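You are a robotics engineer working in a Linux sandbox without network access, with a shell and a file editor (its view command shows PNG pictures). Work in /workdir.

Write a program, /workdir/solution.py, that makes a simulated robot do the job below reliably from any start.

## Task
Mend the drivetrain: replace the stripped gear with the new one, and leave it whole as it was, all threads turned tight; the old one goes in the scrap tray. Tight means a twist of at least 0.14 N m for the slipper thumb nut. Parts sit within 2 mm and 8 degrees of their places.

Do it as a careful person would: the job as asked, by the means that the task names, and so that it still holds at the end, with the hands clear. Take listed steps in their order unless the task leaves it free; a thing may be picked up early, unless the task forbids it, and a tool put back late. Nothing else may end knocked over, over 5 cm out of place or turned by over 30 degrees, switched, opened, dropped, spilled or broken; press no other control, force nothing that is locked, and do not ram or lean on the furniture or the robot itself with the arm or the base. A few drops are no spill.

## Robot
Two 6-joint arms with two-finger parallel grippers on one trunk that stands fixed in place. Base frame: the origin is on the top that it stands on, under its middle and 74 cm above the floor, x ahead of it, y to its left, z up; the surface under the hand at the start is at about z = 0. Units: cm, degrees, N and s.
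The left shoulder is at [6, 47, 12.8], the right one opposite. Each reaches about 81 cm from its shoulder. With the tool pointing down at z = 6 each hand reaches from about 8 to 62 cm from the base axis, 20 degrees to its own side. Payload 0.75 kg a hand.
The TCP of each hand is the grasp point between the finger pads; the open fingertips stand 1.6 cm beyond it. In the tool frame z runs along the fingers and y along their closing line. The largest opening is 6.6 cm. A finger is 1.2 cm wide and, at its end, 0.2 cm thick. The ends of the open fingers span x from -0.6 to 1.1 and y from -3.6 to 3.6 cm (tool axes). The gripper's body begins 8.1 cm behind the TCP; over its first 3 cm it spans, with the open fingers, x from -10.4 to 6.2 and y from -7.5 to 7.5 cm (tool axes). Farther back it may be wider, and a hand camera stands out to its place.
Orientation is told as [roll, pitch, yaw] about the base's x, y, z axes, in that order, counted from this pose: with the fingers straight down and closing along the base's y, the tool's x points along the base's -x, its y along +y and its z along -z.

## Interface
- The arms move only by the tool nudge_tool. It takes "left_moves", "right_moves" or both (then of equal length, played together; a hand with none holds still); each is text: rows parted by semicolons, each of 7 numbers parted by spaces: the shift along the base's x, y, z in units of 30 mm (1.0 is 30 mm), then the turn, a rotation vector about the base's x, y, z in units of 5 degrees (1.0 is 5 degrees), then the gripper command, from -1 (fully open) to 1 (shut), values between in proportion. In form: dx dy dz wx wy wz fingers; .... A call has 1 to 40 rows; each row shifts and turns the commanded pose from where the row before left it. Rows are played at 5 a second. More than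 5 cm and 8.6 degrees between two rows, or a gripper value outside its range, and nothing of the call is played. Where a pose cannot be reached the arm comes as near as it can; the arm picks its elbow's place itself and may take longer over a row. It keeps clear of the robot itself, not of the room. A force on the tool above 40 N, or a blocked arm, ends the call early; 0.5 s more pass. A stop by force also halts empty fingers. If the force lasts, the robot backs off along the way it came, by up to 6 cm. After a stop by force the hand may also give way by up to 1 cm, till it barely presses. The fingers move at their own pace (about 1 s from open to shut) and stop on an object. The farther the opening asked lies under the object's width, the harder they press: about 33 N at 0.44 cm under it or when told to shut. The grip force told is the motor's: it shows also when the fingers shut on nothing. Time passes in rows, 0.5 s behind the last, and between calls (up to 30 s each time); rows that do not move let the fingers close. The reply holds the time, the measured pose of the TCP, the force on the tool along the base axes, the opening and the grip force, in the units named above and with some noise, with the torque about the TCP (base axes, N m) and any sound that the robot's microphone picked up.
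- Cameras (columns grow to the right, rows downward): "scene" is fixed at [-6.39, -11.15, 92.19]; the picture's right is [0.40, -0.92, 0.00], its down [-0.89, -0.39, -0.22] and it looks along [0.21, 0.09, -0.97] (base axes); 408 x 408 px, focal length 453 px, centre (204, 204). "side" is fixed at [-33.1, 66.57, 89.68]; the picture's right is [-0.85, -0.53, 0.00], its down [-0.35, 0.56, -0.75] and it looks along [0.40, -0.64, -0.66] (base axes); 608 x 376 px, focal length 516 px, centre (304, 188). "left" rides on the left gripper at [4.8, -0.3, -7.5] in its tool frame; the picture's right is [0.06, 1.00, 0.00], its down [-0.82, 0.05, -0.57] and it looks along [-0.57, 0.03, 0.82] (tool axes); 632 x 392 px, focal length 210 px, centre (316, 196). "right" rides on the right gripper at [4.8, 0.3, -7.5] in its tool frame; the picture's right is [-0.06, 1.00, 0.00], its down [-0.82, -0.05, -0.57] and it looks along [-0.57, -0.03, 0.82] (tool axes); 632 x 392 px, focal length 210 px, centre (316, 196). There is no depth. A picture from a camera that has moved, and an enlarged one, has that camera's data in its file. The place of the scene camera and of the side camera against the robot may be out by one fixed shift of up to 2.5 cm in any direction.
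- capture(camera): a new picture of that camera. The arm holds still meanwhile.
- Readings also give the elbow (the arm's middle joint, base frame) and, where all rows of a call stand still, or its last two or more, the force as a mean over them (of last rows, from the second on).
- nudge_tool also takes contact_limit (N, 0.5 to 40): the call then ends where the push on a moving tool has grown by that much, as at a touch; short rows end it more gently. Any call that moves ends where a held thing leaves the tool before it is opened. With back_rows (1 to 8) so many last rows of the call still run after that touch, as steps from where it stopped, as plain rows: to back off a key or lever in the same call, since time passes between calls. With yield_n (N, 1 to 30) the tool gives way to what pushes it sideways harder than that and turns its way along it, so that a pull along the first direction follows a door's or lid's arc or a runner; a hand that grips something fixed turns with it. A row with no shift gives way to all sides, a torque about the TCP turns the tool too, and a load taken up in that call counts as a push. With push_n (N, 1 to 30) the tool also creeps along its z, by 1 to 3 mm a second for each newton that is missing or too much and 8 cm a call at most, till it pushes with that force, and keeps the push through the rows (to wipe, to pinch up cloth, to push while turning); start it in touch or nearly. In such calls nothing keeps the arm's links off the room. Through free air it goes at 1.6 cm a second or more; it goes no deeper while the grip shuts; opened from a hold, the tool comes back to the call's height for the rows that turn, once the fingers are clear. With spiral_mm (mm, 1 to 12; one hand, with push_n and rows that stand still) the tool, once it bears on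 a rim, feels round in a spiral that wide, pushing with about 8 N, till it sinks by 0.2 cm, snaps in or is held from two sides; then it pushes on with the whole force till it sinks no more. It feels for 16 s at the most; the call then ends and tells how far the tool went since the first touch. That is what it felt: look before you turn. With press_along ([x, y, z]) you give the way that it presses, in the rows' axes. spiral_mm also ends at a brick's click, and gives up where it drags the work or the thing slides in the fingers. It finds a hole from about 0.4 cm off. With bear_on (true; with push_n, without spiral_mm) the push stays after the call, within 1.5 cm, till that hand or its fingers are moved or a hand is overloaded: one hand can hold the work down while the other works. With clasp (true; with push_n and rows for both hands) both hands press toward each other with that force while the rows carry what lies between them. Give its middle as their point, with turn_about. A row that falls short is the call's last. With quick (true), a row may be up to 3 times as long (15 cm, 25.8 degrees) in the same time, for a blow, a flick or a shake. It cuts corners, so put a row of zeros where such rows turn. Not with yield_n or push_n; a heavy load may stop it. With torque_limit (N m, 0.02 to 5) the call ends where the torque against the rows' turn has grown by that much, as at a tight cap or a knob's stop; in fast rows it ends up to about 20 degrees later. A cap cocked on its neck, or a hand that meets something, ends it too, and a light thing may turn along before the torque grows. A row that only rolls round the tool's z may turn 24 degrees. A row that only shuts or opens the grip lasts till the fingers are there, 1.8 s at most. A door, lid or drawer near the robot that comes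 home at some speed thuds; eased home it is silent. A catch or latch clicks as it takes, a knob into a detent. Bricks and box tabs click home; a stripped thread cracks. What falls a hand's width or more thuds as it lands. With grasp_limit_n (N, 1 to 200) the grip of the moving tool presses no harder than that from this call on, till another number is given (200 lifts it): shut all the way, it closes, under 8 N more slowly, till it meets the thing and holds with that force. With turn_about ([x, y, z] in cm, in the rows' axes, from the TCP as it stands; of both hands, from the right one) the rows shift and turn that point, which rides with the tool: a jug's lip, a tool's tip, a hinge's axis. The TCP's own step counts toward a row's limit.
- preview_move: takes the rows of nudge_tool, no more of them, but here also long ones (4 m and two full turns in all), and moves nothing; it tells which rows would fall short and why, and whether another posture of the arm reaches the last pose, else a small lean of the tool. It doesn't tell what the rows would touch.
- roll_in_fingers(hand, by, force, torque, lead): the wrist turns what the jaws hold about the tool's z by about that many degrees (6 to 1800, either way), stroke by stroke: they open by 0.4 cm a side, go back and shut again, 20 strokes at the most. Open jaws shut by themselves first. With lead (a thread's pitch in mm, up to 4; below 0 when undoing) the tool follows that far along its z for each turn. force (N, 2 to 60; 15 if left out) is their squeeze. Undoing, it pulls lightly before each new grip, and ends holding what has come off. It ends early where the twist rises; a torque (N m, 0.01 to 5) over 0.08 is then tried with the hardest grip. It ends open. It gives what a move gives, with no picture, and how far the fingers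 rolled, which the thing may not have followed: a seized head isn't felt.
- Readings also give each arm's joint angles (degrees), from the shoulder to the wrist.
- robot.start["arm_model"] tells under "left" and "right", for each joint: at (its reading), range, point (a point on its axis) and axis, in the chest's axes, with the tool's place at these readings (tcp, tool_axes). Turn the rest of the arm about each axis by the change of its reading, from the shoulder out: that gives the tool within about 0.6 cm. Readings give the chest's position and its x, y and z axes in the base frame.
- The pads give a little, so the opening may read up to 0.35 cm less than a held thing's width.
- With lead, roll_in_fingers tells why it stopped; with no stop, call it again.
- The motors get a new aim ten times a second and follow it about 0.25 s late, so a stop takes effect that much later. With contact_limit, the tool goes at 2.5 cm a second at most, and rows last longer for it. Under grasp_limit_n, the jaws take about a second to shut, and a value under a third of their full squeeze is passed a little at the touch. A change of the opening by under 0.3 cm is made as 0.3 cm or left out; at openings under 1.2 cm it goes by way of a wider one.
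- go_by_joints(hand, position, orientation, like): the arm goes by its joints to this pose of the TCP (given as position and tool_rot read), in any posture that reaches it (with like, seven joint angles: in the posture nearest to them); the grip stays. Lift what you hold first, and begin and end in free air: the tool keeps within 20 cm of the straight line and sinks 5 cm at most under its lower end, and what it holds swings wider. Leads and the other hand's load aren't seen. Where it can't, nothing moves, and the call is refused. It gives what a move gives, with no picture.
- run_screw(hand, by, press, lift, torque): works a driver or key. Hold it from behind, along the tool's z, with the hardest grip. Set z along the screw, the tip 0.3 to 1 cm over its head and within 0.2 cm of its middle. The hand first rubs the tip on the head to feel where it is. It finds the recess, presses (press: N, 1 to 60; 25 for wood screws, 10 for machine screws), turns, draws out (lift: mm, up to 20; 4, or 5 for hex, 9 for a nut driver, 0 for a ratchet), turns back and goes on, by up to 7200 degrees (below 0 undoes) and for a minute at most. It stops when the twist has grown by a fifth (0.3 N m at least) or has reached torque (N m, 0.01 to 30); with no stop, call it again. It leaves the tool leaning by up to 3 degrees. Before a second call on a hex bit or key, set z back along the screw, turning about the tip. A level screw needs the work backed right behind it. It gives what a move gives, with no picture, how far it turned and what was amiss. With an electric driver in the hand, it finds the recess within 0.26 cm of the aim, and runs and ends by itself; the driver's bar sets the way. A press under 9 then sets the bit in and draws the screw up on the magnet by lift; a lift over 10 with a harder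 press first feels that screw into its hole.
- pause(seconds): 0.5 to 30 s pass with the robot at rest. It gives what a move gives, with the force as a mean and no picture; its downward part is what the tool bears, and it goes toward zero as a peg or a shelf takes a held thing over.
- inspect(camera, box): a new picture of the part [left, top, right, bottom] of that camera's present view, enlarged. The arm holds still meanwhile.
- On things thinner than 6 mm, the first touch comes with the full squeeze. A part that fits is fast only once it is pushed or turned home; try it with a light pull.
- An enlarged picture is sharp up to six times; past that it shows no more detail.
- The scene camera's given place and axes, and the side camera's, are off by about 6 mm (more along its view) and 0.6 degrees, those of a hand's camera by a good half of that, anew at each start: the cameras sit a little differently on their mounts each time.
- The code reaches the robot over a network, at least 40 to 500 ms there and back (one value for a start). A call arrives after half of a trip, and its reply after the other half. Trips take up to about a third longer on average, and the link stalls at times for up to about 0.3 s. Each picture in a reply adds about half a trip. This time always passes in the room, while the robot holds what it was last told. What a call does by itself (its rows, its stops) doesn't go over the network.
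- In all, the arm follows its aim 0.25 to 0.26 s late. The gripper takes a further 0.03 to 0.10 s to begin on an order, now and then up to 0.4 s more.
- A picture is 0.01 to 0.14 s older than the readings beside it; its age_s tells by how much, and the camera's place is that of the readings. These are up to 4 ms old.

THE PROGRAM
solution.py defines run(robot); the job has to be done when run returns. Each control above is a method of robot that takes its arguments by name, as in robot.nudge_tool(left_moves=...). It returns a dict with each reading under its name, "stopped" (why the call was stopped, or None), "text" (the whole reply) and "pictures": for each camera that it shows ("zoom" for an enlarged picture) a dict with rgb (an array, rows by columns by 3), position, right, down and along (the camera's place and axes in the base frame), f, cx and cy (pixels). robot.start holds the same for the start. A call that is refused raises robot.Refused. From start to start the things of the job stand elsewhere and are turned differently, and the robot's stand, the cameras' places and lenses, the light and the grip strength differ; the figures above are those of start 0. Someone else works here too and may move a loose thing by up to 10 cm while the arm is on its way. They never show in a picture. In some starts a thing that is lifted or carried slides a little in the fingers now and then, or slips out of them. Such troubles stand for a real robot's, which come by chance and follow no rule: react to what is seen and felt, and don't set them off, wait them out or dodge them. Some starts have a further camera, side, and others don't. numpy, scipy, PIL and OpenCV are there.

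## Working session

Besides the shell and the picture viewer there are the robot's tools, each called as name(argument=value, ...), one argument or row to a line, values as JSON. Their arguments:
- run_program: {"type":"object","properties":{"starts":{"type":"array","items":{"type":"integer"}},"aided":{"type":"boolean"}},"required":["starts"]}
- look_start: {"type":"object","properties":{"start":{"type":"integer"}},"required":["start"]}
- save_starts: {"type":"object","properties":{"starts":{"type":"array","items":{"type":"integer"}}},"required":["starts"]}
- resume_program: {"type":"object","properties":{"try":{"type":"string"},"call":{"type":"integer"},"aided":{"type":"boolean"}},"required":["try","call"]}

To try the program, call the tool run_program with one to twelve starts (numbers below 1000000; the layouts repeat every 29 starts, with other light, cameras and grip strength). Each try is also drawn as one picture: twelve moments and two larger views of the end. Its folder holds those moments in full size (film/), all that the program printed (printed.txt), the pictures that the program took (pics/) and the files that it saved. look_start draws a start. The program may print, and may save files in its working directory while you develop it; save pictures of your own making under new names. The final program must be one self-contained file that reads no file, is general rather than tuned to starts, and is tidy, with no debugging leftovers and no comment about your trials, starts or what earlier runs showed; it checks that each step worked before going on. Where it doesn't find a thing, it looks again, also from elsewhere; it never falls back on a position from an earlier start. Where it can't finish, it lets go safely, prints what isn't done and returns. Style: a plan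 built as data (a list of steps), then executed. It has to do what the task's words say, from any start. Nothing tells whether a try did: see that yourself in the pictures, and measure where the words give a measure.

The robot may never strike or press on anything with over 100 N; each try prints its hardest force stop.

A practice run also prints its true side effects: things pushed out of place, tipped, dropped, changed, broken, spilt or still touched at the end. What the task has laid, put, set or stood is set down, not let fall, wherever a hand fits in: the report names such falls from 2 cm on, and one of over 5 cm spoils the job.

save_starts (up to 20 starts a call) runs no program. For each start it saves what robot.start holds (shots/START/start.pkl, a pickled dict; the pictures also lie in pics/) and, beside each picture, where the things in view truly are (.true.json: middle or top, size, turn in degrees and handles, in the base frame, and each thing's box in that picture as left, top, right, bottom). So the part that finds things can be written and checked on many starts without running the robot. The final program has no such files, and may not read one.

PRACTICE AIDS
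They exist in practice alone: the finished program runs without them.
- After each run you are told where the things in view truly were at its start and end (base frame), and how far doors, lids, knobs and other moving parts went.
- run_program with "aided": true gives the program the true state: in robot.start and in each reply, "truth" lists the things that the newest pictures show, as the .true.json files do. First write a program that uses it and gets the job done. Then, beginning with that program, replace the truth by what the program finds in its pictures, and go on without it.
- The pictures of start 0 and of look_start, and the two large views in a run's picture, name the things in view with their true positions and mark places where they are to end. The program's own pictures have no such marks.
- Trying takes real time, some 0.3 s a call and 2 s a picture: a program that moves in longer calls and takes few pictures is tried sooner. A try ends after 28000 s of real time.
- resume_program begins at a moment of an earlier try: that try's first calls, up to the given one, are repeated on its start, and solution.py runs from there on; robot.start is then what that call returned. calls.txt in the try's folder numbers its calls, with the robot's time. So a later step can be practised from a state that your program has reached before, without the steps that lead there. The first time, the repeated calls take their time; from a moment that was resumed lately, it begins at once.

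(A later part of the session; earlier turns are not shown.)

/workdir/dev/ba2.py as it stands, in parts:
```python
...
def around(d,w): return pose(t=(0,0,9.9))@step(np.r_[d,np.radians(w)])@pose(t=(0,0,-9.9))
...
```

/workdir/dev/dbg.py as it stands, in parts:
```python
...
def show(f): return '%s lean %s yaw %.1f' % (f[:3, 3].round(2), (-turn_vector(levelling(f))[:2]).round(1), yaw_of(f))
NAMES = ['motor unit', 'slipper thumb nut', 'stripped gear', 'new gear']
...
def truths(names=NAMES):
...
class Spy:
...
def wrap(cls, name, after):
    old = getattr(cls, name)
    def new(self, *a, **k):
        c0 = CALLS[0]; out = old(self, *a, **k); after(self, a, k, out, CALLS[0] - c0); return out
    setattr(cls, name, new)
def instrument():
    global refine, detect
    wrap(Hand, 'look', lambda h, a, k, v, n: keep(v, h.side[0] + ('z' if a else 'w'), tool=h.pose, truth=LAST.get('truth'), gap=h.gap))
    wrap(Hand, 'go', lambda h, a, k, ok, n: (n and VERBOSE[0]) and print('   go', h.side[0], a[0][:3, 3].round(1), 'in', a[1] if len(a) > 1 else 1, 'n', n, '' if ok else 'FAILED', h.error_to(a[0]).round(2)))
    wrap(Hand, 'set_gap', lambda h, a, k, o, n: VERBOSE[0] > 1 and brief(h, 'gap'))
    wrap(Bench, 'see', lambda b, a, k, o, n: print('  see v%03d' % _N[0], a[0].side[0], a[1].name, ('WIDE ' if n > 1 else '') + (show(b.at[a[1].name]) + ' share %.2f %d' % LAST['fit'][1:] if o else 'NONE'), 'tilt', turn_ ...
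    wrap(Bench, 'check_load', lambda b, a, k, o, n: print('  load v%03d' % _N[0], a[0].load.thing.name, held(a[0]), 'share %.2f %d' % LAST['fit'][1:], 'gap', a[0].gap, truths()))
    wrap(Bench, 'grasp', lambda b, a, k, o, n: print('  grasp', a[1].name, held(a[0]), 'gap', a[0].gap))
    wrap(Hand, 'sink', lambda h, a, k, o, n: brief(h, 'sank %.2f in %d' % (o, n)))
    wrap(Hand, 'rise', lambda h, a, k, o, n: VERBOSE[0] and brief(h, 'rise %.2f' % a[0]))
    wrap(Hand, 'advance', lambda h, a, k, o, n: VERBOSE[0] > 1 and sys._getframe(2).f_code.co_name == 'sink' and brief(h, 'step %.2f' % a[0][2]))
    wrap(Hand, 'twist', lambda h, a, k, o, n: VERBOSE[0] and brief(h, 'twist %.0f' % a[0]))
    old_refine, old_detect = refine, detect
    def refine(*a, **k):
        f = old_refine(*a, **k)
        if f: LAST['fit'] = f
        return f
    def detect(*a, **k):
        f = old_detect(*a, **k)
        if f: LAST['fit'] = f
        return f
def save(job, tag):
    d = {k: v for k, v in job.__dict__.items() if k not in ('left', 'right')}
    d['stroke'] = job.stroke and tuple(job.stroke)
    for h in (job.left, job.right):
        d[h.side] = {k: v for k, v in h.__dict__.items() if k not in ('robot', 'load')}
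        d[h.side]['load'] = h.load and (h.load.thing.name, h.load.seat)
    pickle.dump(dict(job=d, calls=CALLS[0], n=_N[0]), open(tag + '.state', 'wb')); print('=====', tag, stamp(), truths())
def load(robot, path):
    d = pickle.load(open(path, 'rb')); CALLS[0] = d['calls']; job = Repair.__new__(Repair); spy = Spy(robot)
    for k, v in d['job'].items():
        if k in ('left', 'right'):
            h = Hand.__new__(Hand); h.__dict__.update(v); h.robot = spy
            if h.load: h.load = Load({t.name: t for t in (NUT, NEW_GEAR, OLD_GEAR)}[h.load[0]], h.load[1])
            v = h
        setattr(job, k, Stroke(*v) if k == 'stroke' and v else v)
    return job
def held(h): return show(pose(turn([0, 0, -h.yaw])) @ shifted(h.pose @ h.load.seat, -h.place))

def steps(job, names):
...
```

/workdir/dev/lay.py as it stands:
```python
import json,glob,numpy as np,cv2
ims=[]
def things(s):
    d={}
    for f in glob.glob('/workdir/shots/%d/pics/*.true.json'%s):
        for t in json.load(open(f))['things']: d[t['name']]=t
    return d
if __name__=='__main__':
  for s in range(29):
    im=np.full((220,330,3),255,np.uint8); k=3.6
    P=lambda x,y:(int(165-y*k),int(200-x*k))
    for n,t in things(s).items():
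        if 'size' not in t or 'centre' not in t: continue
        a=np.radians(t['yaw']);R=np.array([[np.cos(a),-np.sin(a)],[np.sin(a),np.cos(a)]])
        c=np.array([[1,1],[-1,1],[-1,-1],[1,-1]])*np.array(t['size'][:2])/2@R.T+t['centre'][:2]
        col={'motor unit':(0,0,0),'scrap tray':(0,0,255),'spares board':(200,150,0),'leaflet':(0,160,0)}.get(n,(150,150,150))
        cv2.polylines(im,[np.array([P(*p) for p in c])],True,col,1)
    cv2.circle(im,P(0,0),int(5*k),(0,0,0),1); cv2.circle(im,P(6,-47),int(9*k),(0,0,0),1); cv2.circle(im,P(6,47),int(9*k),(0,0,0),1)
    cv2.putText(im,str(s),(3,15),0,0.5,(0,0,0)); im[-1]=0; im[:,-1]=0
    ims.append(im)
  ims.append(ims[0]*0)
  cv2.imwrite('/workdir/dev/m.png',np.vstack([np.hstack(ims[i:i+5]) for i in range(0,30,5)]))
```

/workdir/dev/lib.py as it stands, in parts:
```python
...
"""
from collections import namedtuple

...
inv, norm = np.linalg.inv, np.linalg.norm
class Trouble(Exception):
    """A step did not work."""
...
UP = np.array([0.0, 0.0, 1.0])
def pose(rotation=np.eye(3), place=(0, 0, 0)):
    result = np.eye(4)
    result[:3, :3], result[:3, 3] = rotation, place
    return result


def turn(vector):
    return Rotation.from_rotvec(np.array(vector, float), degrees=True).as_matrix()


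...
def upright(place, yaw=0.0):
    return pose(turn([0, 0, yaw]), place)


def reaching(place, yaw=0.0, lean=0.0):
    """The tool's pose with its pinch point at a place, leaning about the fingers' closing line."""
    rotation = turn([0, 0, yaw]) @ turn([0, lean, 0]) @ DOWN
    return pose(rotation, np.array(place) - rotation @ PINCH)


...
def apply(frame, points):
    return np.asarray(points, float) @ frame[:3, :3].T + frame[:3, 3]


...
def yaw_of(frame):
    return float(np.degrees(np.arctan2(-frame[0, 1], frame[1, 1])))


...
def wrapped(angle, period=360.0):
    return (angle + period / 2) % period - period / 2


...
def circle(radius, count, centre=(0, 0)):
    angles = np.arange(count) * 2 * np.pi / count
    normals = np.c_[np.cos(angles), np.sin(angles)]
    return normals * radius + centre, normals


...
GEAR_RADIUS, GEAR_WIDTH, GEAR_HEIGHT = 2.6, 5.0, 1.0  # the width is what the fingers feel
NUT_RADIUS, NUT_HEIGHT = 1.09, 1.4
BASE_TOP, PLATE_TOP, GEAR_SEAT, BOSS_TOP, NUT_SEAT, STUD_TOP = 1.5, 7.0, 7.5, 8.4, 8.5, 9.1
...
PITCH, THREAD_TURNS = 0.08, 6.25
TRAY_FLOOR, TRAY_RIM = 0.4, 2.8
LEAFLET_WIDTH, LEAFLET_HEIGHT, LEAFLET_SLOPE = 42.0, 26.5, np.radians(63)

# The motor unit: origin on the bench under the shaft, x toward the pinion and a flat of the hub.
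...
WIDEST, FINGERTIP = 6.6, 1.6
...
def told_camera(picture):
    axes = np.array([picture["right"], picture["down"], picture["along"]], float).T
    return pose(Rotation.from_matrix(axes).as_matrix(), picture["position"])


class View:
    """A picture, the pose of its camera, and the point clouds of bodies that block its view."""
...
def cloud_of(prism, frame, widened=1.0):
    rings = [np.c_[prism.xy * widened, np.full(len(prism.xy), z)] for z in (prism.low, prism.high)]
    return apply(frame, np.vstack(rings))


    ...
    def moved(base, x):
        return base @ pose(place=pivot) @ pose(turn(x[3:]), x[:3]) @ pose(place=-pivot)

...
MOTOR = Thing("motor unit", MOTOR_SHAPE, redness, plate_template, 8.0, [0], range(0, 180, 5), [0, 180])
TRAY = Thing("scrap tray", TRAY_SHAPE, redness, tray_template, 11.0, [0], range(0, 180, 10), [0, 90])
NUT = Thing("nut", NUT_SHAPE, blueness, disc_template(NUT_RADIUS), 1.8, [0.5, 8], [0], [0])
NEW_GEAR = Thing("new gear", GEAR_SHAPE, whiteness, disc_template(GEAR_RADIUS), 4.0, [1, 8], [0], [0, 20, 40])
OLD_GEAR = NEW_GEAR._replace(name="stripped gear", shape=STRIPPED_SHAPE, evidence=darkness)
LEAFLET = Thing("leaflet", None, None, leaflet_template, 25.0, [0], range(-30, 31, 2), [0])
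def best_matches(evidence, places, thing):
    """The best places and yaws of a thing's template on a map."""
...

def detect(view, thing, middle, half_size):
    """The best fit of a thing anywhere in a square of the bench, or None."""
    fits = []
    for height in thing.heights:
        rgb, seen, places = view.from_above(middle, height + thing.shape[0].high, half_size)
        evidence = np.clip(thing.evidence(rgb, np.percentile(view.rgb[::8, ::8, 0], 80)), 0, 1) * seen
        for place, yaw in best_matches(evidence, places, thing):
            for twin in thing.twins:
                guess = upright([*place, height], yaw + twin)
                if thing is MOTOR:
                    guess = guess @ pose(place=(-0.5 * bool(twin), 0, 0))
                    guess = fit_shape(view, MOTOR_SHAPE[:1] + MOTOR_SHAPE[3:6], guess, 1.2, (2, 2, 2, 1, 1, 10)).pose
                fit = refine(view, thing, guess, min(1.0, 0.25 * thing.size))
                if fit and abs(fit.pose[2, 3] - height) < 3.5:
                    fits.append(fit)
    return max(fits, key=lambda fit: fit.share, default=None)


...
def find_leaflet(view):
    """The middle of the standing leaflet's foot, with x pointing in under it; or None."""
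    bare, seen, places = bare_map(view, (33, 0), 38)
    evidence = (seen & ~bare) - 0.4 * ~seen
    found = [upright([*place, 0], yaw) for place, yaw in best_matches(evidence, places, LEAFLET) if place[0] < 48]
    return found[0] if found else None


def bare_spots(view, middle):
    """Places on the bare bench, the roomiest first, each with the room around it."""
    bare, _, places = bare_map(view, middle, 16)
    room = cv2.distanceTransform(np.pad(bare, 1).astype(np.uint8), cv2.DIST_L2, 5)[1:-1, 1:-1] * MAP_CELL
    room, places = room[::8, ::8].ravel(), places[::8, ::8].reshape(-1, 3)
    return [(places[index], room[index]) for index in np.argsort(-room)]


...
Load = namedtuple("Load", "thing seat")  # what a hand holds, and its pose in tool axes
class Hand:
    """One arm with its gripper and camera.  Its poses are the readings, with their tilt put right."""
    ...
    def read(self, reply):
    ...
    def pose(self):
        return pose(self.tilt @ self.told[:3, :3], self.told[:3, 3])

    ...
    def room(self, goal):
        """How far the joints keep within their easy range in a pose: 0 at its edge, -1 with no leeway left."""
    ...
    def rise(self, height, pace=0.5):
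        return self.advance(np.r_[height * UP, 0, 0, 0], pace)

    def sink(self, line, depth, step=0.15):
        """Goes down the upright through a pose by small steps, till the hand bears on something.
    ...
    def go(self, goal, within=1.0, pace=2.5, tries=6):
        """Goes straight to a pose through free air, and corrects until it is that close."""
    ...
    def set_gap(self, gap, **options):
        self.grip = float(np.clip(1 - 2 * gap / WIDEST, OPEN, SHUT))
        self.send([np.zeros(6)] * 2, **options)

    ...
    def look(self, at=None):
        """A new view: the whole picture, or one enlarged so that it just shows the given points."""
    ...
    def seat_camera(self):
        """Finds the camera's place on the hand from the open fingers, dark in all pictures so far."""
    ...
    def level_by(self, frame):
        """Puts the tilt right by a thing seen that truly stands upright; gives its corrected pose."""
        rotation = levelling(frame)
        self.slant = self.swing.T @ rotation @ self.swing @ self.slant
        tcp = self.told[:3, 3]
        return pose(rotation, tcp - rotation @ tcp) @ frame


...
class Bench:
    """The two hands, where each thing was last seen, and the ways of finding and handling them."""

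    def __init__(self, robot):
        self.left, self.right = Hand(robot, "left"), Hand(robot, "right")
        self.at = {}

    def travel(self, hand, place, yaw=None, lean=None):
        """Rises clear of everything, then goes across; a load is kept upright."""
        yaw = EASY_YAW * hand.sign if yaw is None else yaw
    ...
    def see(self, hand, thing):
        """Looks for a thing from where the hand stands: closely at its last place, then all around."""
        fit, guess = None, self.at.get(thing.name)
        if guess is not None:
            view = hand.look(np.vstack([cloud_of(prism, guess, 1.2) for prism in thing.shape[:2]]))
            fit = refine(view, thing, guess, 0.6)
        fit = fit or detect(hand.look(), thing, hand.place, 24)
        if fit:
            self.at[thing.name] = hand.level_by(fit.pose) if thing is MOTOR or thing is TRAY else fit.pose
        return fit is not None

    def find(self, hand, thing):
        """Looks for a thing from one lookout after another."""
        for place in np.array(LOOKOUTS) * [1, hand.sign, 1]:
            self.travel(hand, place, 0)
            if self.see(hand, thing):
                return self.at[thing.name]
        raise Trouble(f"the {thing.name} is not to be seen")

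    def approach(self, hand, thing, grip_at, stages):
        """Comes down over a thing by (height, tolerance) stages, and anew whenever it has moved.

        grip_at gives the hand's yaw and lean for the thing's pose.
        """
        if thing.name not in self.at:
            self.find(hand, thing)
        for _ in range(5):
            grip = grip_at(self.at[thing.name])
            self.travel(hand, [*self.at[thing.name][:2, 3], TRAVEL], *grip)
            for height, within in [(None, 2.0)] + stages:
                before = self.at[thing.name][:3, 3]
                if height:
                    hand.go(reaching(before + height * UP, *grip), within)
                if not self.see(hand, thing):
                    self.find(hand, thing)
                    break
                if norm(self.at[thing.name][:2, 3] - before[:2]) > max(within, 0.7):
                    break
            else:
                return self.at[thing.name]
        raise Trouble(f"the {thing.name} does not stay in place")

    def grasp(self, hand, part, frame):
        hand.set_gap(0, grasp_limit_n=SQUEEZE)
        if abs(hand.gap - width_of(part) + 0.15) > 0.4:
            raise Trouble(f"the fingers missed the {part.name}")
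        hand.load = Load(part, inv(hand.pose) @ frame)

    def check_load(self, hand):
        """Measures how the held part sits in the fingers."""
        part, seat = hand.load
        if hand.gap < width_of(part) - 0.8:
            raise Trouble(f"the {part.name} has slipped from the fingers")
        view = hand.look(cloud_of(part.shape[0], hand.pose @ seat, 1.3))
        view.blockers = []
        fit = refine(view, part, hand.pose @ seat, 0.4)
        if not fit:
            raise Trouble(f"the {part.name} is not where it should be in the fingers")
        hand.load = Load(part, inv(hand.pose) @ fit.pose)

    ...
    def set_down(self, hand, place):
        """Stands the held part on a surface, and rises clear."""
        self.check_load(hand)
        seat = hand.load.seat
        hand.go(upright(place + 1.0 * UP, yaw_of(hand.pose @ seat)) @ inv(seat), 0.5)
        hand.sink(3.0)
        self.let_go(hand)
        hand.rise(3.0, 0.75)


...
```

```bash
cd /workdir && python3 - <<'E'
p='src/20_shapes.py'; s=open(p).read()
s=s.replace('''LEAFLET_WIDTH, LEAFLET_HEIGHT, LEAFLET_SLOPE = 42.0, 26.5, np.radians(63)
''','''LEAFLET_WIDTH = 42.0
''')
s=s.rstrip('\n')+'''

# What the hand must not run into: boxes in each thing's own axes, and points on the hand's hull.
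Box = namedtuple("Box", "middle half_size")
LEAFLET_BOX = Box(pose(turn([0, 27, 0])) @ pose(place=(5, 0, 14.9)), (5, LEAFLET_WIDTH / 2, 14.9))
MOTOR_BOX = Box(pose(place=(0.5, 0, 4.5)), (5.3, 2.7, 4.5))
TRAY_BOX = Box(pose(place=(0, 0, 1.4)), (6.5, 6.0, 1.4))
HAND_HULL = np.array([(x, side * y, z) for side in (1, -1) for x, y, z in [
    (0.3, 3.0, 1.5), (-1.4, 4.5, -2.0), (1.6, 4.5, -2.0), (-1.9, 6.4, -4.5), (2.3, 6.4, -4.5), (0, 7.5, -8.1),
    (6.2, 2.0, -8.1), (-5.0, 5.0, -8.1), (-10.4, 3.0, -8.1), (-10.4, 3.0, -12.0)]])


def distance_to(box, frame, points):
    """How far the nearest of some points is from a thing's box; below 0 inside it."""
    beyond = abs(apply(inv(frame @ box.middle), points)) - box.half_size
    return float((norm(np.maximum(beyond, 0), axis=-1) + np.minimum(beyond.max(-1), 0)).min())


'''
open(p,'w').write(s)
p='src/35_things.py'; s=open(p).read()
s=s.replace('''def detect(view, thing, middle, half_size):
    """The best fit of a thing anywhere in a square of the bench, or None."""''','''def detect(view, thing, middle, plausible):
    """The best fit of a thing at a plausible place on the bench around a point, or None."""''')
s=s.replace("height + thing.shape[0].high, half_size)","height + thing.shape[0].high, 24)")
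s=s.replace("if fit and abs(fit.pose[2, 3] - height) < 3.5:","if fit and abs(fit.pose[2, 3] - height) < 3.5 and plausible(fit.pose[:3, 3]):")
s=s.replace('''    found = [upright([*place, 0], yaw) for place, yaw in best_matches(evidence, places, LEAFLET) if place[0] < 48]
    return found[0] if found else None
''','''    found = (upright([*place, 0], yaw) for place, yaw in best_matches(evidence, places, LEAFLET) if 18 < place[0] < 48)
    return next(found, None)
''')
open(p,'w').write(s)
E
cat > src/50_handling.py <<'E'
# ----------------------------------------------------------------------------------------- handling

TRAVEL = 13.5  # the height at which a held part clears the motor unit
LOOKOUTS = [(21, 4, 21), (19, 22, 20), (27, 12, 23), (27, 30, 20), (14, 14, 22), (21, -8, 22)]  # y to the hand's side
REST = (22, 32, 22)
LEANS = range(0, 38, 4)  # a leaning hand reaches nearer to the trunk
FINE_LEANS = LEANS[5:]  # at these its camera looks nearly straight down on what it holds
YAWS = (20, 50, 80, -10, 110, -40)  # toward the hand's own side, the easiest first
SQUEEZE = 20  # N

Grip = namedtuple("Grip", "place yaw lean")


def width_of(part):
    return 2 * NUT_RADIUS if part is NUT else GEAR_WIDTH


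def gap_for(part):
    return min(WIDEST, width_of(part) + 1.8)


class Bench:
    """The two hands, where each thing was last seen, and the ways of finding and handling them."""

    def __init__(self, robot):
        self.robot, self.left, self.right = robot, Hand(robot, "left"), Hand(robot, "right")
        self.at = {}

    def clearance(self, points, *others):
        """How far points are from the leaflet and from other (thing, box)."""
        boxes = [(LEAFLET, LEAFLET_BOX), *others]
        return min([9.0] + [distance_to(box, self.at[thing.name], points) for thing, box in boxes if thing.name in self.at])

    def ease(self, hand, grip, *others):
        """Above 0 where the arm reaches a grip with room to spare; at most 0.3."""
        goal = reaching(*grip)
        return min(0.3, hand.room(goal), (self.clearance(apply(goal, HAND_HULL), *others) - 1.5) / 3)

    def easiest(self, hand, choices, *others):
        """Of several lists of grips, the first grip of the one that suits the arm best and leans least."""
        return max(choices, key=lambda grips: min(self.ease(hand, grips[0], *others), *(
            self.ease(hand, grip) for grip in grips)) - 0.005 * grips[0].lean)[0]

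    def travel(self, hand, place, yaw=None, lean=None):
        """Rises clear of everything, goes across and comes down; a load is kept upright."""
        yaw = YAWS[0] * hand.sign if yaw is None else yaw
        if lean is None:
            lean = hand.lean if hand.load else self.easiest(hand, [[Grip(place, yaw, lean)] for lean in FINE_LEANS]).lean
        way = np.linspace([*hand.place[:2], hand.yaw, hand.lean], [*place[:2], yaw, lean], 9)
        if norm(way[0, :2] - way[-1, :2]) > 1.5 or abs(yaw - hand.yaw) > 20:
            height = next((z for z in np.arange(TRAVEL, 24, 2) if all(
                self.clearance(apply(reaching([x, y, z], *turns), HAND_HULL)) > 2 for x, y, *turns in way)), 24)
            if hand.place[2] < height - 1:
                hand.rise(height - hand.place[2], 2.0)
            for x, y, *turns in way[[4, 8] if abs(yaw - hand.yaw) > 120 else [8]]:
                hand.go(reaching([x, y, max(height, place[2])], *turns), 1.0)
        hand.go(reaching(place, yaw, lean), 1.0)

    def retire(self, hand):
        self.travel(hand, np.array(REST) * [1, hand.sign, 1], 0, 0)

    def plausible(self, place):
        """Whether a thing can be there: not printed on the leaflet, and on the bench or the motor unit."""
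        on_motor = MOTOR.name in self.at and norm(place[:2] - self.at[MOTOR.name][:2, 3]) < 7
        return self.clearance([place]) > 1.0 and (place[2] < 4 or on_motor)

    def see(self, hand, thing):
        """Looks for a thing from where the hand stands: closely at its last place, then all around."""
        fit, guess = None, self.at.get(thing.name)
        if guess is not None:
            view = hand.look(np.vstack([cloud_of(prism, guess, 1.2) for prism in thing.shape[:2]]))
            fit = refine(view, thing, guess, 0.6)
        fit = fit or detect(hand.look(), thing, hand.place, self.plausible)
        if fit:
            self.at[thing.name] = hand.level_by(fit.pose) if thing is MOTOR or thing is TRAY else fit.pose
        return fit is not None

    def find(self, hand, thing):
        """Looks for a thing from one lookout after another."""
        for place in np.array(LOOKOUTS) * [1, hand.sign, 1]:
            self.travel(hand, place, 0)
            if self.see(hand, thing):
                return self.at[thing.name]
        raise Trouble(f"the {thing.name} is not to be seen")

    def approach(self, hand, thing, grip_on, stages):
        """Comes down over a thing by (height, tolerance) stages, and anew whenever it has moved.

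        grip_on gives the grip for the thing's pose; the stages' heights count from that grip.
        """
        if thing.name not in self.at:
            self.find(hand, thing)
        for _ in range(5):
            place, yaw, lean = grip_on(self.at[thing.name])
            above = place[2] - self.at[thing.name][2, 3]
            self.travel(hand, [*place[:2], TRAVEL], yaw, lean)
            for height, within in [(None, 2.0)] + stages:
                before = self.at[thing.name][:3, 3]
                if height is not None:
                    hand.go(reaching(before + (above + height) * UP, yaw, lean), within)
                if not self.see(hand, thing):
                    self.find(hand, thing)
                    break
                if norm(self.at[thing.name][:2, 3] - before[:2]) > max(within, 0.7):
                    break
            else:
                return self.at[thing.name]
        raise Trouble(f"the {thing.name} does not stay in place")

    def grasp(self, hand, part, frame, squeeze=SQUEEZE):
        hand.set_gap(0, grasp_limit_n=squeeze)
        if abs(hand.gap - width_of(part) + 0.15) > 0.4:
            raise Trouble(f"the fingers missed the {part.name}")
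        hand.load = Load(part, inv(hand.pose) @ frame)

    def check_load(self, hand):
        """Measures how the held part sits in the fingers."""
        part, seat = hand.load
        if hand.gap < width_of(part) - 0.8:
            raise Trouble(f"the {part.name} has slipped from the fingers")
        view = hand.look(cloud_of(part.shape[0], hand.pose @ seat, 1.3))
        view.blockers = []
        fit = refine(view, part, hand.pose @ seat, 0.4)
        if not fit:
            raise Trouble(f"the {part.name} is not where it should be in the fingers")
        hand.load = Load(part, inv(hand.pose) @ fit.pose)

    def pick(self, hand, part, grip_on):
        """Takes a loose part from above."""
        hand.set_gap(gap_for(part))
        frame = self.approach(hand, part, grip_on, [(4, 0.4), (1.5, 0.12), (0, 0.08)])
        self.grasp(hand, part, frame)
        hand.rise(1.5)
        self.check_load(hand)

    def let_go(self, hand, gap=None):
        part, seat = hand.load
        self.at[part.name], hand.load = hand.pose @ seat, None
        hand.set_gap(gap or gap_for(part))

    def set_down(self, hand, place):
        """Stands the held part on a surface, and rises clear."""
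        self.check_load(hand)
        part, seat = hand.load
        above = upright(place + 1.0 * UP, yaw_of(hand.pose @ seat)) @ inv(seat)
        hand.go(above, 0.5)
        hand.sink(above, 3.0)
        self.let_go(hand, width_of(part) + 0.8)
        hand.rise(3.0, 0.75)


E
cat > src/60_job.py <<'E'
# ------------------------------------------------------------------------------------------ the job

NUT_PINCH, GEAR_PINCH = 1.1, 0.6  # how far above their undersides the parts are pinched
LIGHT_GRIP, FIRM_GRIP = 4, 30  # N; the light one lifts the nut, but slides off before it lifts the motor unit
OFFSETS = [(0, 0), (0, 0)] + [tuple(0.12 * normal) for normal in circle(1, 6)[1]]  # aims at a fit, in turn
AROUND = (MOTOR, MOTOR_BOX), (TRAY, TRAY_BOX)

Stroke = namedtuple("Stroke", "lean first last")  # the hand's lean on the nut, and its least and greatest yaw


def gear_yaws(hand, motor):
    """The yaws at which both fingers on the fitted gear stay clear of the pinion, the clearest first."""
    yaws = [wrapped(yaw_of(motor) + half + off) for off in (0, -12, 12, -24, 24, -36, 36) for half in (0, 180)]
    return [yaw for yaw in yaws if abs(yaw - 30 * hand.sign) < 90]


class Repair(Bench):
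    """The steps of the job.  Each checks its own outcome and raises Trouble if it fell short."""

    def __init__(self, robot):
        super().__init__(robot)
        self.stroke = None
        self.undone = 0.0  # turns of the nut from its seat

    @property
    def motor(self):
        return self.at[MOTOR.name]

    def seat_cameras(self):
        for hand in (self.left, self.right):
            self.travel(hand, (18, 22 * hand.sign, 23), -45 * hand.sign, 0)
            hand.pictures.append(self.robot.capture(camera=hand.side)["pictures"][hand.side])
            self.retire(hand)
            if not hand.seat_camera():
                raise Trouble(f"the {hand.side} camera does not show its fingertips")

    def survey(self):
        """Finds the motor unit, the tray, and the leaflet that stands close behind them."""
        hand = self.right
        self.find(hand, MOTOR)
        if not self.see(hand, TRAY):
            self.find(hand, TRAY)
        self.travel(hand, (26, -4, 24), 0, 0)
        leaflet = find_leaflet(hand.look())
        if leaflet is None:
            self.retire(hand)
            picture = self.robot.capture(camera="scene")["pictures"]["scene"]
            leaflet = find_leaflet(View(picture, told_camera(picture)))
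        if leaflet is not None:
            self.at[LEAFLET.name] = leaflet

    def plan_stroke(self, motor):
        """A long turn of the right hand on the nut, at no more lean than that needs."""
        strokes, place = [], apply(motor, (NUT_SEAT + NUT_PINCH) * UP)
        for lean in FINE_LEANS:
            eases = {yaw: self.ease(self.right, Grip(place, yaw, lean)) for yaw in range(-90, 31, 5)}
            for least in (0.0, -0.4, -0.8):
                runs = [list(run) for easy, run in groupby(eases, lambda yaw: eases[yaw] > least) if easy]
                yaws = max(runs, key=len, default=[0])
                strokes.append((min(yaws[-1] - yaws[0], 85) - lean + 70 * least, Stroke(lean, yaws[0], yaws[-1])))
        self.stroke = max(strokes)[1]
        if self.stroke.last - self.stroke.first < 30:
            raise Trouble("the nut is out of reach")
        return self.stroke

    def nut_grip(self, motor, end):
        stroke = self.plan_stroke(motor)
        return Grip(apply(motor, (NUT_SEAT + NUT_PINCH) * UP), getattr(stroke, end), stroke.lean)

    def grip_fitted_nut(self, end, squeeze=SQUEEZE):
        """Grips the nut on the stud, with the hand at one end of its stroke."""
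        hand = self.right
        near = self.stroke and norm(hand.place - apply(self.motor, NUT_SEAT * UP)) < 4
        if near:
            hand.twist(getattr(self.stroke, end) - hand.yaw)
        if not (near and self.see(hand, MOTOR) and norm(self.motor[:2, 3] - hand.place[:2]) < 1.0):
            self.approach(hand, MOTOR, lambda motor: self.nut_grip(motor, end), [(1.8, 0.15)])
        nut = self.motor @ pose(place=(NUT_SEAT + PITCH * np.clip(self.undone, 0, THREAD_TURNS)) * UP)
        hand.go(reaching(apply(nut, NUT_PINCH * UP), getattr(self.stroke, end), self.stroke.lean), 0.15)
        self.grasp(hand, NUT, nut, squeeze)

    def turn_nut(self, yaw):
        """Turns the gripped nut till the hand has that yaw."""
        start = self.right.yaw
        stopped = self.right.twist(yaw - start)
        self.undone += (self.right.yaw - start) / 360
        return not stopped

    def nut_comes_away(self):
        """Lifts the hand with a light grip: a free nut comes along, one on its thread stays behind."""
        hand = self.right
        hand.set_gap(0, grasp_limit_n=LIGHT_GRIP)
        hand.rise(1.7, 0.35)
        hand.set_gap(0, grasp_limit_n=SQUEEZE)
        return hand.gap > NUT_RADIUS

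    def unscrew_nut(self):
        hand = self.right
        hand.set_gap(gap_for(NUT))
        while self.undone < 2 * THREAD_TURNS:
            self.grip_fitted_nut("first", FIRM_GRIP if self.undone < 0.5 else SQUEEZE)
            self.turn_nut(self.stroke.last)
            if self.undone > THREAD_TURNS - 1 and self.nut_comes_away():
                return self.check_load(hand)
            self.let_go(hand)
        raise Trouble("the nut does not come off")

    def set_nut_aside(self):
        hand = self.right
        self.travel(hand, (25, -30, 19), 0, 0)
        spots = [(spot, room) for spot, room in bare_spots(hand.look(), (24, -27)) if room > 2.5][:40]
        if not spots:
            raise Trouble("there is no room for the nut")
        grips = [(Grip(spot + NUT_PINCH * UP, -yaw, hand.lean), room) for spot, room in spots for yaw in YAWS]
        grip = max(grips, key=lambda choice: self.ease(hand, choice[0], *AROUND) + 0.05 * min(choice[1], 5))[0]
        self.travel(hand, [*grip.place[:2], 7], grip.yaw)
        self.set_down(hand, np.r_[grip.place[:2], self.at[TRAY.name][2, 3]])

    def take_old_gear(self):
        hand, tray = self.right, apply(self.at[TRAY.name], UP)

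        def grip_on(motor):
            return self.easiest(hand, [[Grip(apply(motor, (GEAR_SEAT + GEAR_PINCH) * UP), yaw, lean), Grip(tray, -YAWS[0], lean)]
                                       for yaw in gear_yaws(hand, motor) for lean in LEANS])

        hand.set_gap(WIDEST)
        self.approach(hand, MOTOR, grip_on, [(2.5, 0.2), (0, 0.15)])
        self.grasp(hand, OLD_GEAR, self.motor @ pose(place=GEAR_SEAT * UP))
        hand.rise(2.4, 0.25)
        self.check_load(hand)

    def scrap_old_gear(self):
        hand = self.right

        def grip_on(tray):
            return self.easiest(hand, [[Grip(apply(tray, UP), -yaw, hand.lean)] for yaw in YAWS])

        tray = self.approach(hand, TRAY, grip_on, [(7, 0.6)])
        self.set_down(hand, apply(tray, TRAY_FLOOR * UP) + hand.pose[:3, 2] * [2, 2, 0])
        self.retire(hand)

    def take_new_gear(self):
        hand = self.left
        motor = self.find(hand, MOTOR)

        def grip_on(gear):
            offset = wrapped(yaw_of(gear) - yaw_of(motor), 60)
            return self.easiest(hand, [
                [Grip(apply(gear, GEAR_PINCH * UP), yaw + offset + sixth, lean), Grip(apply(motor, NUT_SEAT * UP), yaw, lean)]
                for yaw in gear_yaws(hand, motor) for lean in FINE_LEANS for sixth in (0, -60, 60)], *AROUND)

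        self.find(hand, NEW_GEAR)
        self.pick(hand, NEW_GEAR, grip_on)

    def over_shaft(self, hand, height, offset):
        """The hand's pose with the held part on the shaft's axis at that height, a bore square to the hub."""
        part, seat = hand.load
        yaw = yaw_of(hand.pose @ seat)
        yaw += 0 if part is NUT else wrapped(yaw_of(self.motor) - yaw, 60)
        return upright(apply(self.motor, (*offset, height)), yaw) @ inv(seat)

    def height_on_shaft(self, hand, offset=(0, 0)):
        """How far the held part's underside is beside the shaft's axis, and how high."""
        place = apply(inv(self.motor), (hand.pose @ hand.load.seat)[:3, 3])
        return norm(place[:2] - offset), place[2]

    def centre_on_shaft(self, hand, height, within, offset=(0, 0)):
        """Steers the held part onto the shaft's axis till a new look finds it that close."""
        for _ in range(4):
            hand.go(self.over_shaft(hand, height, offset), 0.8 * within, 0.5, 6)
            self.check_load(hand)
            if not self.see(hand, MOTOR):
                raise Trouble("the motor unit is out of sight")
            beside, reached = self.height_on_shaft(hand, offset)
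            if beside < within and abs(reached - height) < 0.25:
                break
        return self.over_shaft(hand, height, offset)

    def fit_new_gear(self):
        hand = self.left
        bore = yaw_of(hand.pose @ hand.load.seat) - hand.yaw

        def grip_on(motor):
            yaws = [wrapped(yaw_of(motor) - bore + sixth) for sixth in range(0, 360, 60)]
            clear = sorted((yaw for yaw in yaws if abs(wrapped(yaw - yaw_of(motor), 180)) < 45), key=abs)
            return self.easiest(hand, [[Grip(apply(motor, NUT_SEAT * UP), yaw, hand.lean)] for yaw in clear])

        self.approach(hand, MOTOR, grip_on, [])
        self.check_load(hand)
        self.centre_on_shaft(hand, STUD_TOP + 0.6, 0.15)
        for offset in OFFSETS:
            hand.sink(self.centre_on_shaft(hand, BOSS_TOP + 0.45, 0.06, offset), 2.0)
            if self.height_on_shaft(hand)[1] < GEAR_SEAT + 0.4:
                self.let_go(hand)
                hand.rise(3.0, 0.75)
                self.see(hand, MOTOR), self.see(hand, NEW_GEAR)
                print("GEAR", show(inv(self.motor) @ self.at[NEW_GEAR.name]))
                return
        raise Trouble("the new gear does not go onto the hub")

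    def take_nut(self):
        self.retire(self.left)
        hand, lean = self.right, self.plan_stroke(self.motor).lean

        def grip_on(nut):
            return self.easiest(hand, [[Grip(apply(nut, NUT_PINCH * UP), -yaw, lean)] for yaw in YAWS], *AROUND)

        self.pick(hand, NUT, grip_on)

    def start_nut(self):
        hand = self.right
        self.approach(hand, MOTOR, lambda motor: self.nut_grip(motor, "last")._replace(lean=hand.lean), [])
        self.check_load(hand)
        for offset in OFFSETS:
            self.centre_on_shaft(hand, STUD_TOP + 0.9, 0.15)
            hand.sink(self.centre_on_shaft(hand, STUD_TOP + 0.45, 0.06, offset), 1.0)
            self.undone = THREAD_TURNS
            self.turn_nut(self.stroke.first)
            if not self.nut_comes_away():
                return self.let_go(hand)
            hand.twist(self.stroke.last - hand.yaw)
        raise Trouble("the nut does not catch its thread")

    def tighten_nut(self):
        """Turns the nut down by steps, till the twist stands well above that of the idle turns."""
        hand, idle, strain = self.right, [], 0.0
        while self.undone > -2:
            near = self.undone < 0.6
            self.grip_fitted_nut("last", FIRM_GRIP if near else SQUEEZE)
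            usual = np.polyfit(*np.transpose(idle), 2) if len(idle) > 12 else None
            count = int(np.ceil((self.stroke.last - self.stroke.first) / (8 if near else 30)))
            for yaw in np.linspace(self.stroke.last, self.stroke.first, count + 1)[1:]:
                turned = self.turn_nut(yaw)
                twist = hand.reply["right_moment"][2]
                if not near:
                    idle.append((yaw, twist))
                if usual is not None:
                    strain = max(0.0, 0.85 * strain + twist - np.polyval(usual, yaw) - 0.08)
                    if near or strain > 0.05: print("T %.2f %.0f %.2f %.2f" % (self.undone, yaw, twist - np.polyval(usual, yaw), strain), hand.gap, truths(NAMES[:2]))
                if strain > 0.35 or not turned:
                    break
            self.let_go(hand)
            if strain > 0.35:
                hand.rise(3.0)
                self.see(hand, MOTOR), self.see(hand, NUT)
                print("NUT", show(inv(self.motor) @ self.at[NUT.name]))
                return self.retire(hand)
        raise Trouble("the nut does not come tight")


E
sed -i 's/^from collections import namedtuple/from collections import namedtuple\nfrom itertools import groupby/' src/10_geometry.py
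python3 - <<'E'
p='/workdir/dev/dbg.py'; s=open(p).read()
s=s.replace("if k not in ('left', 'right')}","if k not in ('left', 'right', 'robot')}").replace("    return job\ndef held","    job.robot = spy\n    return job\ndef held")
s=s.replace("""    old_refine, old_detect""","""    wrap(Repair, 'survey', lambda b, a, k, o, n: print('LEAFLET', show(b.at['leaflet']) if 'leaflet' in b.at else None))
    wrap(Repair, 'plan_stroke', lambda b, a, k, o, n: print('  stroke', tuple(o)))
    wrap(Bench, 'easiest', lambda b, a, k, o, n: sys._getframe(2).f_code.co_name == 'grip_on' and print('  grip', o.place.round(1), round(o.yaw), round(o.lean), 'ease %.2f' % b.ease(a[0], o, *a[2:])))
    old_refine, old_detect""")
open(p,'w').write(s)
E
cat > dev/e.py <<'E'
def run(robot):
    instrument(); VERBOSE[0] = 2
    job = Repair(Spy(robot))
    steps(job, ['seat_cameras', 'survey', 'unscrew_nut', 'set_nut_aside', 'take_old_gear', 'scrap_old_gear', 'take_new_gear', 'fit_new_gear', 'take_nut', 'start_nut', 'tighten_nut'])
E
dev/build.sh dev/e.py; cat > dev/p1.py <<'E'
import sys,pickle,time; sys.path.insert(0,'dev')
from lib import *
from lay import things
class R: pass
for s in range(29):
    r=R(); r.start=pickle.load(open('shots/%d/start.pkl'%s,'rb')); j=Repair(r); T=things(s)
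    t=T['leaflet']; j.at['leaflet']=upright([*t['centre'][:2],0],t['yaw']+90)@pose(place=(-t['size'][1]/2,0,0))
    motor=j.at[MOTOR.name]=upright([*T['slipper thumb nut']['centre'][:2],0],T['motor unit']['yaw'])
    j.at[TRAY.name]=upright([*T['scrap tray']['centre'][:2],0],T['scrap tray']['yaw']); gear=upright([*T['new gear']['centre'][:2],1.4],T['new gear']['yaw'])
    st=j.plan_stroke(motor); hand=j.right; tray=apply(j.at[TRAY.name],UP)
    g=j.easiest(hand, [[Grip(apply(motor, (GEAR_SEAT + GEAR_PINCH) * UP), yaw, lean), Grip(tray, -YAWS[0], lean)] for yaw in gear_yaws(hand, motor) for lean in LEANS])
    o='%2d %s old %4.0f(%3.0f) %2d e%.2f tray e%.2f'%(s,tuple(st),g.yaw,wrapped(g.yaw-yaw_of(motor),180),g.lean,j.ease(hand,g),j.ease(hand,Grip(tray,-20,g.lean)))
    hand=j.left; offset = wrapped(yaw_of(gear) - yaw_of(motor), 60)
    ch=[[Grip(apply(gear, GEAR_PINCH * UP), yaw + offset + sixth, lean), Grip(apply(motor, NUT_SEAT * UP), yaw, lean)] for yaw in gear_yaws(hand, motor) for lean in FINE_LEANS for sixth in (0, -60, 60)]
    g=j.easiest(hand,ch,*AROUND); g2=[c[1] for c in ch if c[0] is g][0]
    print(o,'| new %4.0f %2d e%.2f fit %4.0f(%3.0f) e%.2f'%(g.yaw,g.lean,j.ease(hand,g,*AROUND),g2.yaw,wrapped(g2.yaw-yaw_of(motor),180),j.ease(hand,g2)))
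E
python3 dev/p1.py
```

```text
 0 (20, -90, 30) old  -69(  0)  4 e0.30 tray e0.30 | new   60 20 e0.30 fit   87(-24) e0.30
 1 (20, -90, 25) old   35(-36)  4 e0.30 tray e0.30 | new   26 20 e0.30 fit   71(  0) e0.30
 2 (20, -90, -10) old  -65( 36)  4 e0.30 tray e0.30 | new   29 20 e0.30 fit   79(  0) e0.30
 3 (20, -85, 30) old  -67( 12) 12 e0.30 tray e0.30 | new   68 20 e0.30 fit   77(-24) e0.30
 4 (20, -90, 30) old   41(-36) 12 e0.30 tray e0.30 | new   69 20 e0.30 fit   53(-24) e0.30
 5 (20, -80, 30) old  -71( 12) 20 e0.30 tray e0.30 | new   52 24 e0.30 fit   61(-36) e0.30
 6 (20, -90, 30) old  -66(  0)  4 e0.30 tray e0.30 | new   45 20 e0.30 fit   78(-36) e0.30
 7 (20, -90, 30) old  -55( 36)  4 e0.09 tray e0.01 | new   42 20 e0.30 fit   53(-36) e0.30
 8 (20, -65, 20) old  -47( 12) 16 e0.30 tray e0.30 | new  -61 20 e0.30 fit  -35( 24) e0.30
 9 (20, -90, 30) old   49(-12)  0 e0.30 tray e0.23 | new   38 20 e0.30 fit   61(  0) e0.30
10 (20, -85, 30) old   30(-36) 12 e0.30 tray e0.30 | new   74 20 e0.30 fit   54(-12) e0.30
11 (20, -80, 30) old  -69( 36) 16 e0.30 tray e0.30 | new   47 20 e0.30 fit   63(-12) e0.30
12 (20, -90, 30) old  -69(  0)  0 e0.30 tray e0.29 | new   69 20 e0.30 fit   87(-24) e0.30
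13 (20, -90, 20) old  -83(  0)  0 e0.30 tray e0.30 | new   22 20 e0.30 fit   85(-12) e0.30
14 (20, -90, 15) old  -77(  0)  0 e0.30 tray e0.30 | new   51 20 e0.30 fit   91(-12) e0.30
15 (28, -60, 30) old  -51( 36) 28 e0.30 tray e0.30 | new    5 36 e0.30 fit   57(-36) e0.30
16 (20, -90, 5) old  -87(  0)  0 e0.30 tray e0.30 | new   75 20 e0.30 fit   93(  0) e0.30
17 (20, -85, 5) old  -65( 24) 12 e0.30 tray e0.30 | new   48 20 e0.30 fit   91(  0) e0.30
18 (20, -90, 20) old   27(-36)  4 e0.30 tray e0.30 | new   36 20 e0.30 fit   63(  0) e0.30
19 (20, -90, -5) old  -65( 12)  4 e0.30 tray e0.30 | new   61 20 e0.30 fit   91(-12) e0.30
20 (20, -85, 30) old  -66( 36) 12 e0.30 tray e0.30 | new   32 20 e0.30 fit   78(  0) e0.30
21 (24, -65, 30) old  -45( 24) 20 e0.30 tray e0.29 | new   36 36 e0.30 fit   75(-36) e0.20
22 (20, -90, 30) old   46(  0)  4 e0.30 tray e0.30 | new   16 20 e0.30 fit   46(  0) e0.30
23 (20, -90, 15) old   54(  0)  0 e0.30 tray e0.30 | new   34 20 e0.30 fit   54(  0) e0.30
24 (20, -90, 0) old   53(  0)  4 e0.30 tray e0.30 | new   31 20 e0.30 fit   53(  0) e0.30
25 (20, -90, 30) old   26(  0)  0 e0.30 tray e0.30 | new   27 20 e0.30 fit   38( 12) e0.30
26 (20, -90, 30) old  -62(  0) 20 e0.30 tray e0.30 | new   50 20 e0.30 fit   82(-36) e0.30
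27 (20, -90, 30) old  -52( 24)  4 e0.30 tray e0.30 | new   18 20 e0.30 fit   68(-36) e0.30
28 (20, -90, 30) old  -59(  0)  4 e0.30 tray e0.30 | new   50 20 e0.30 fit   85(-36) e0.30
```

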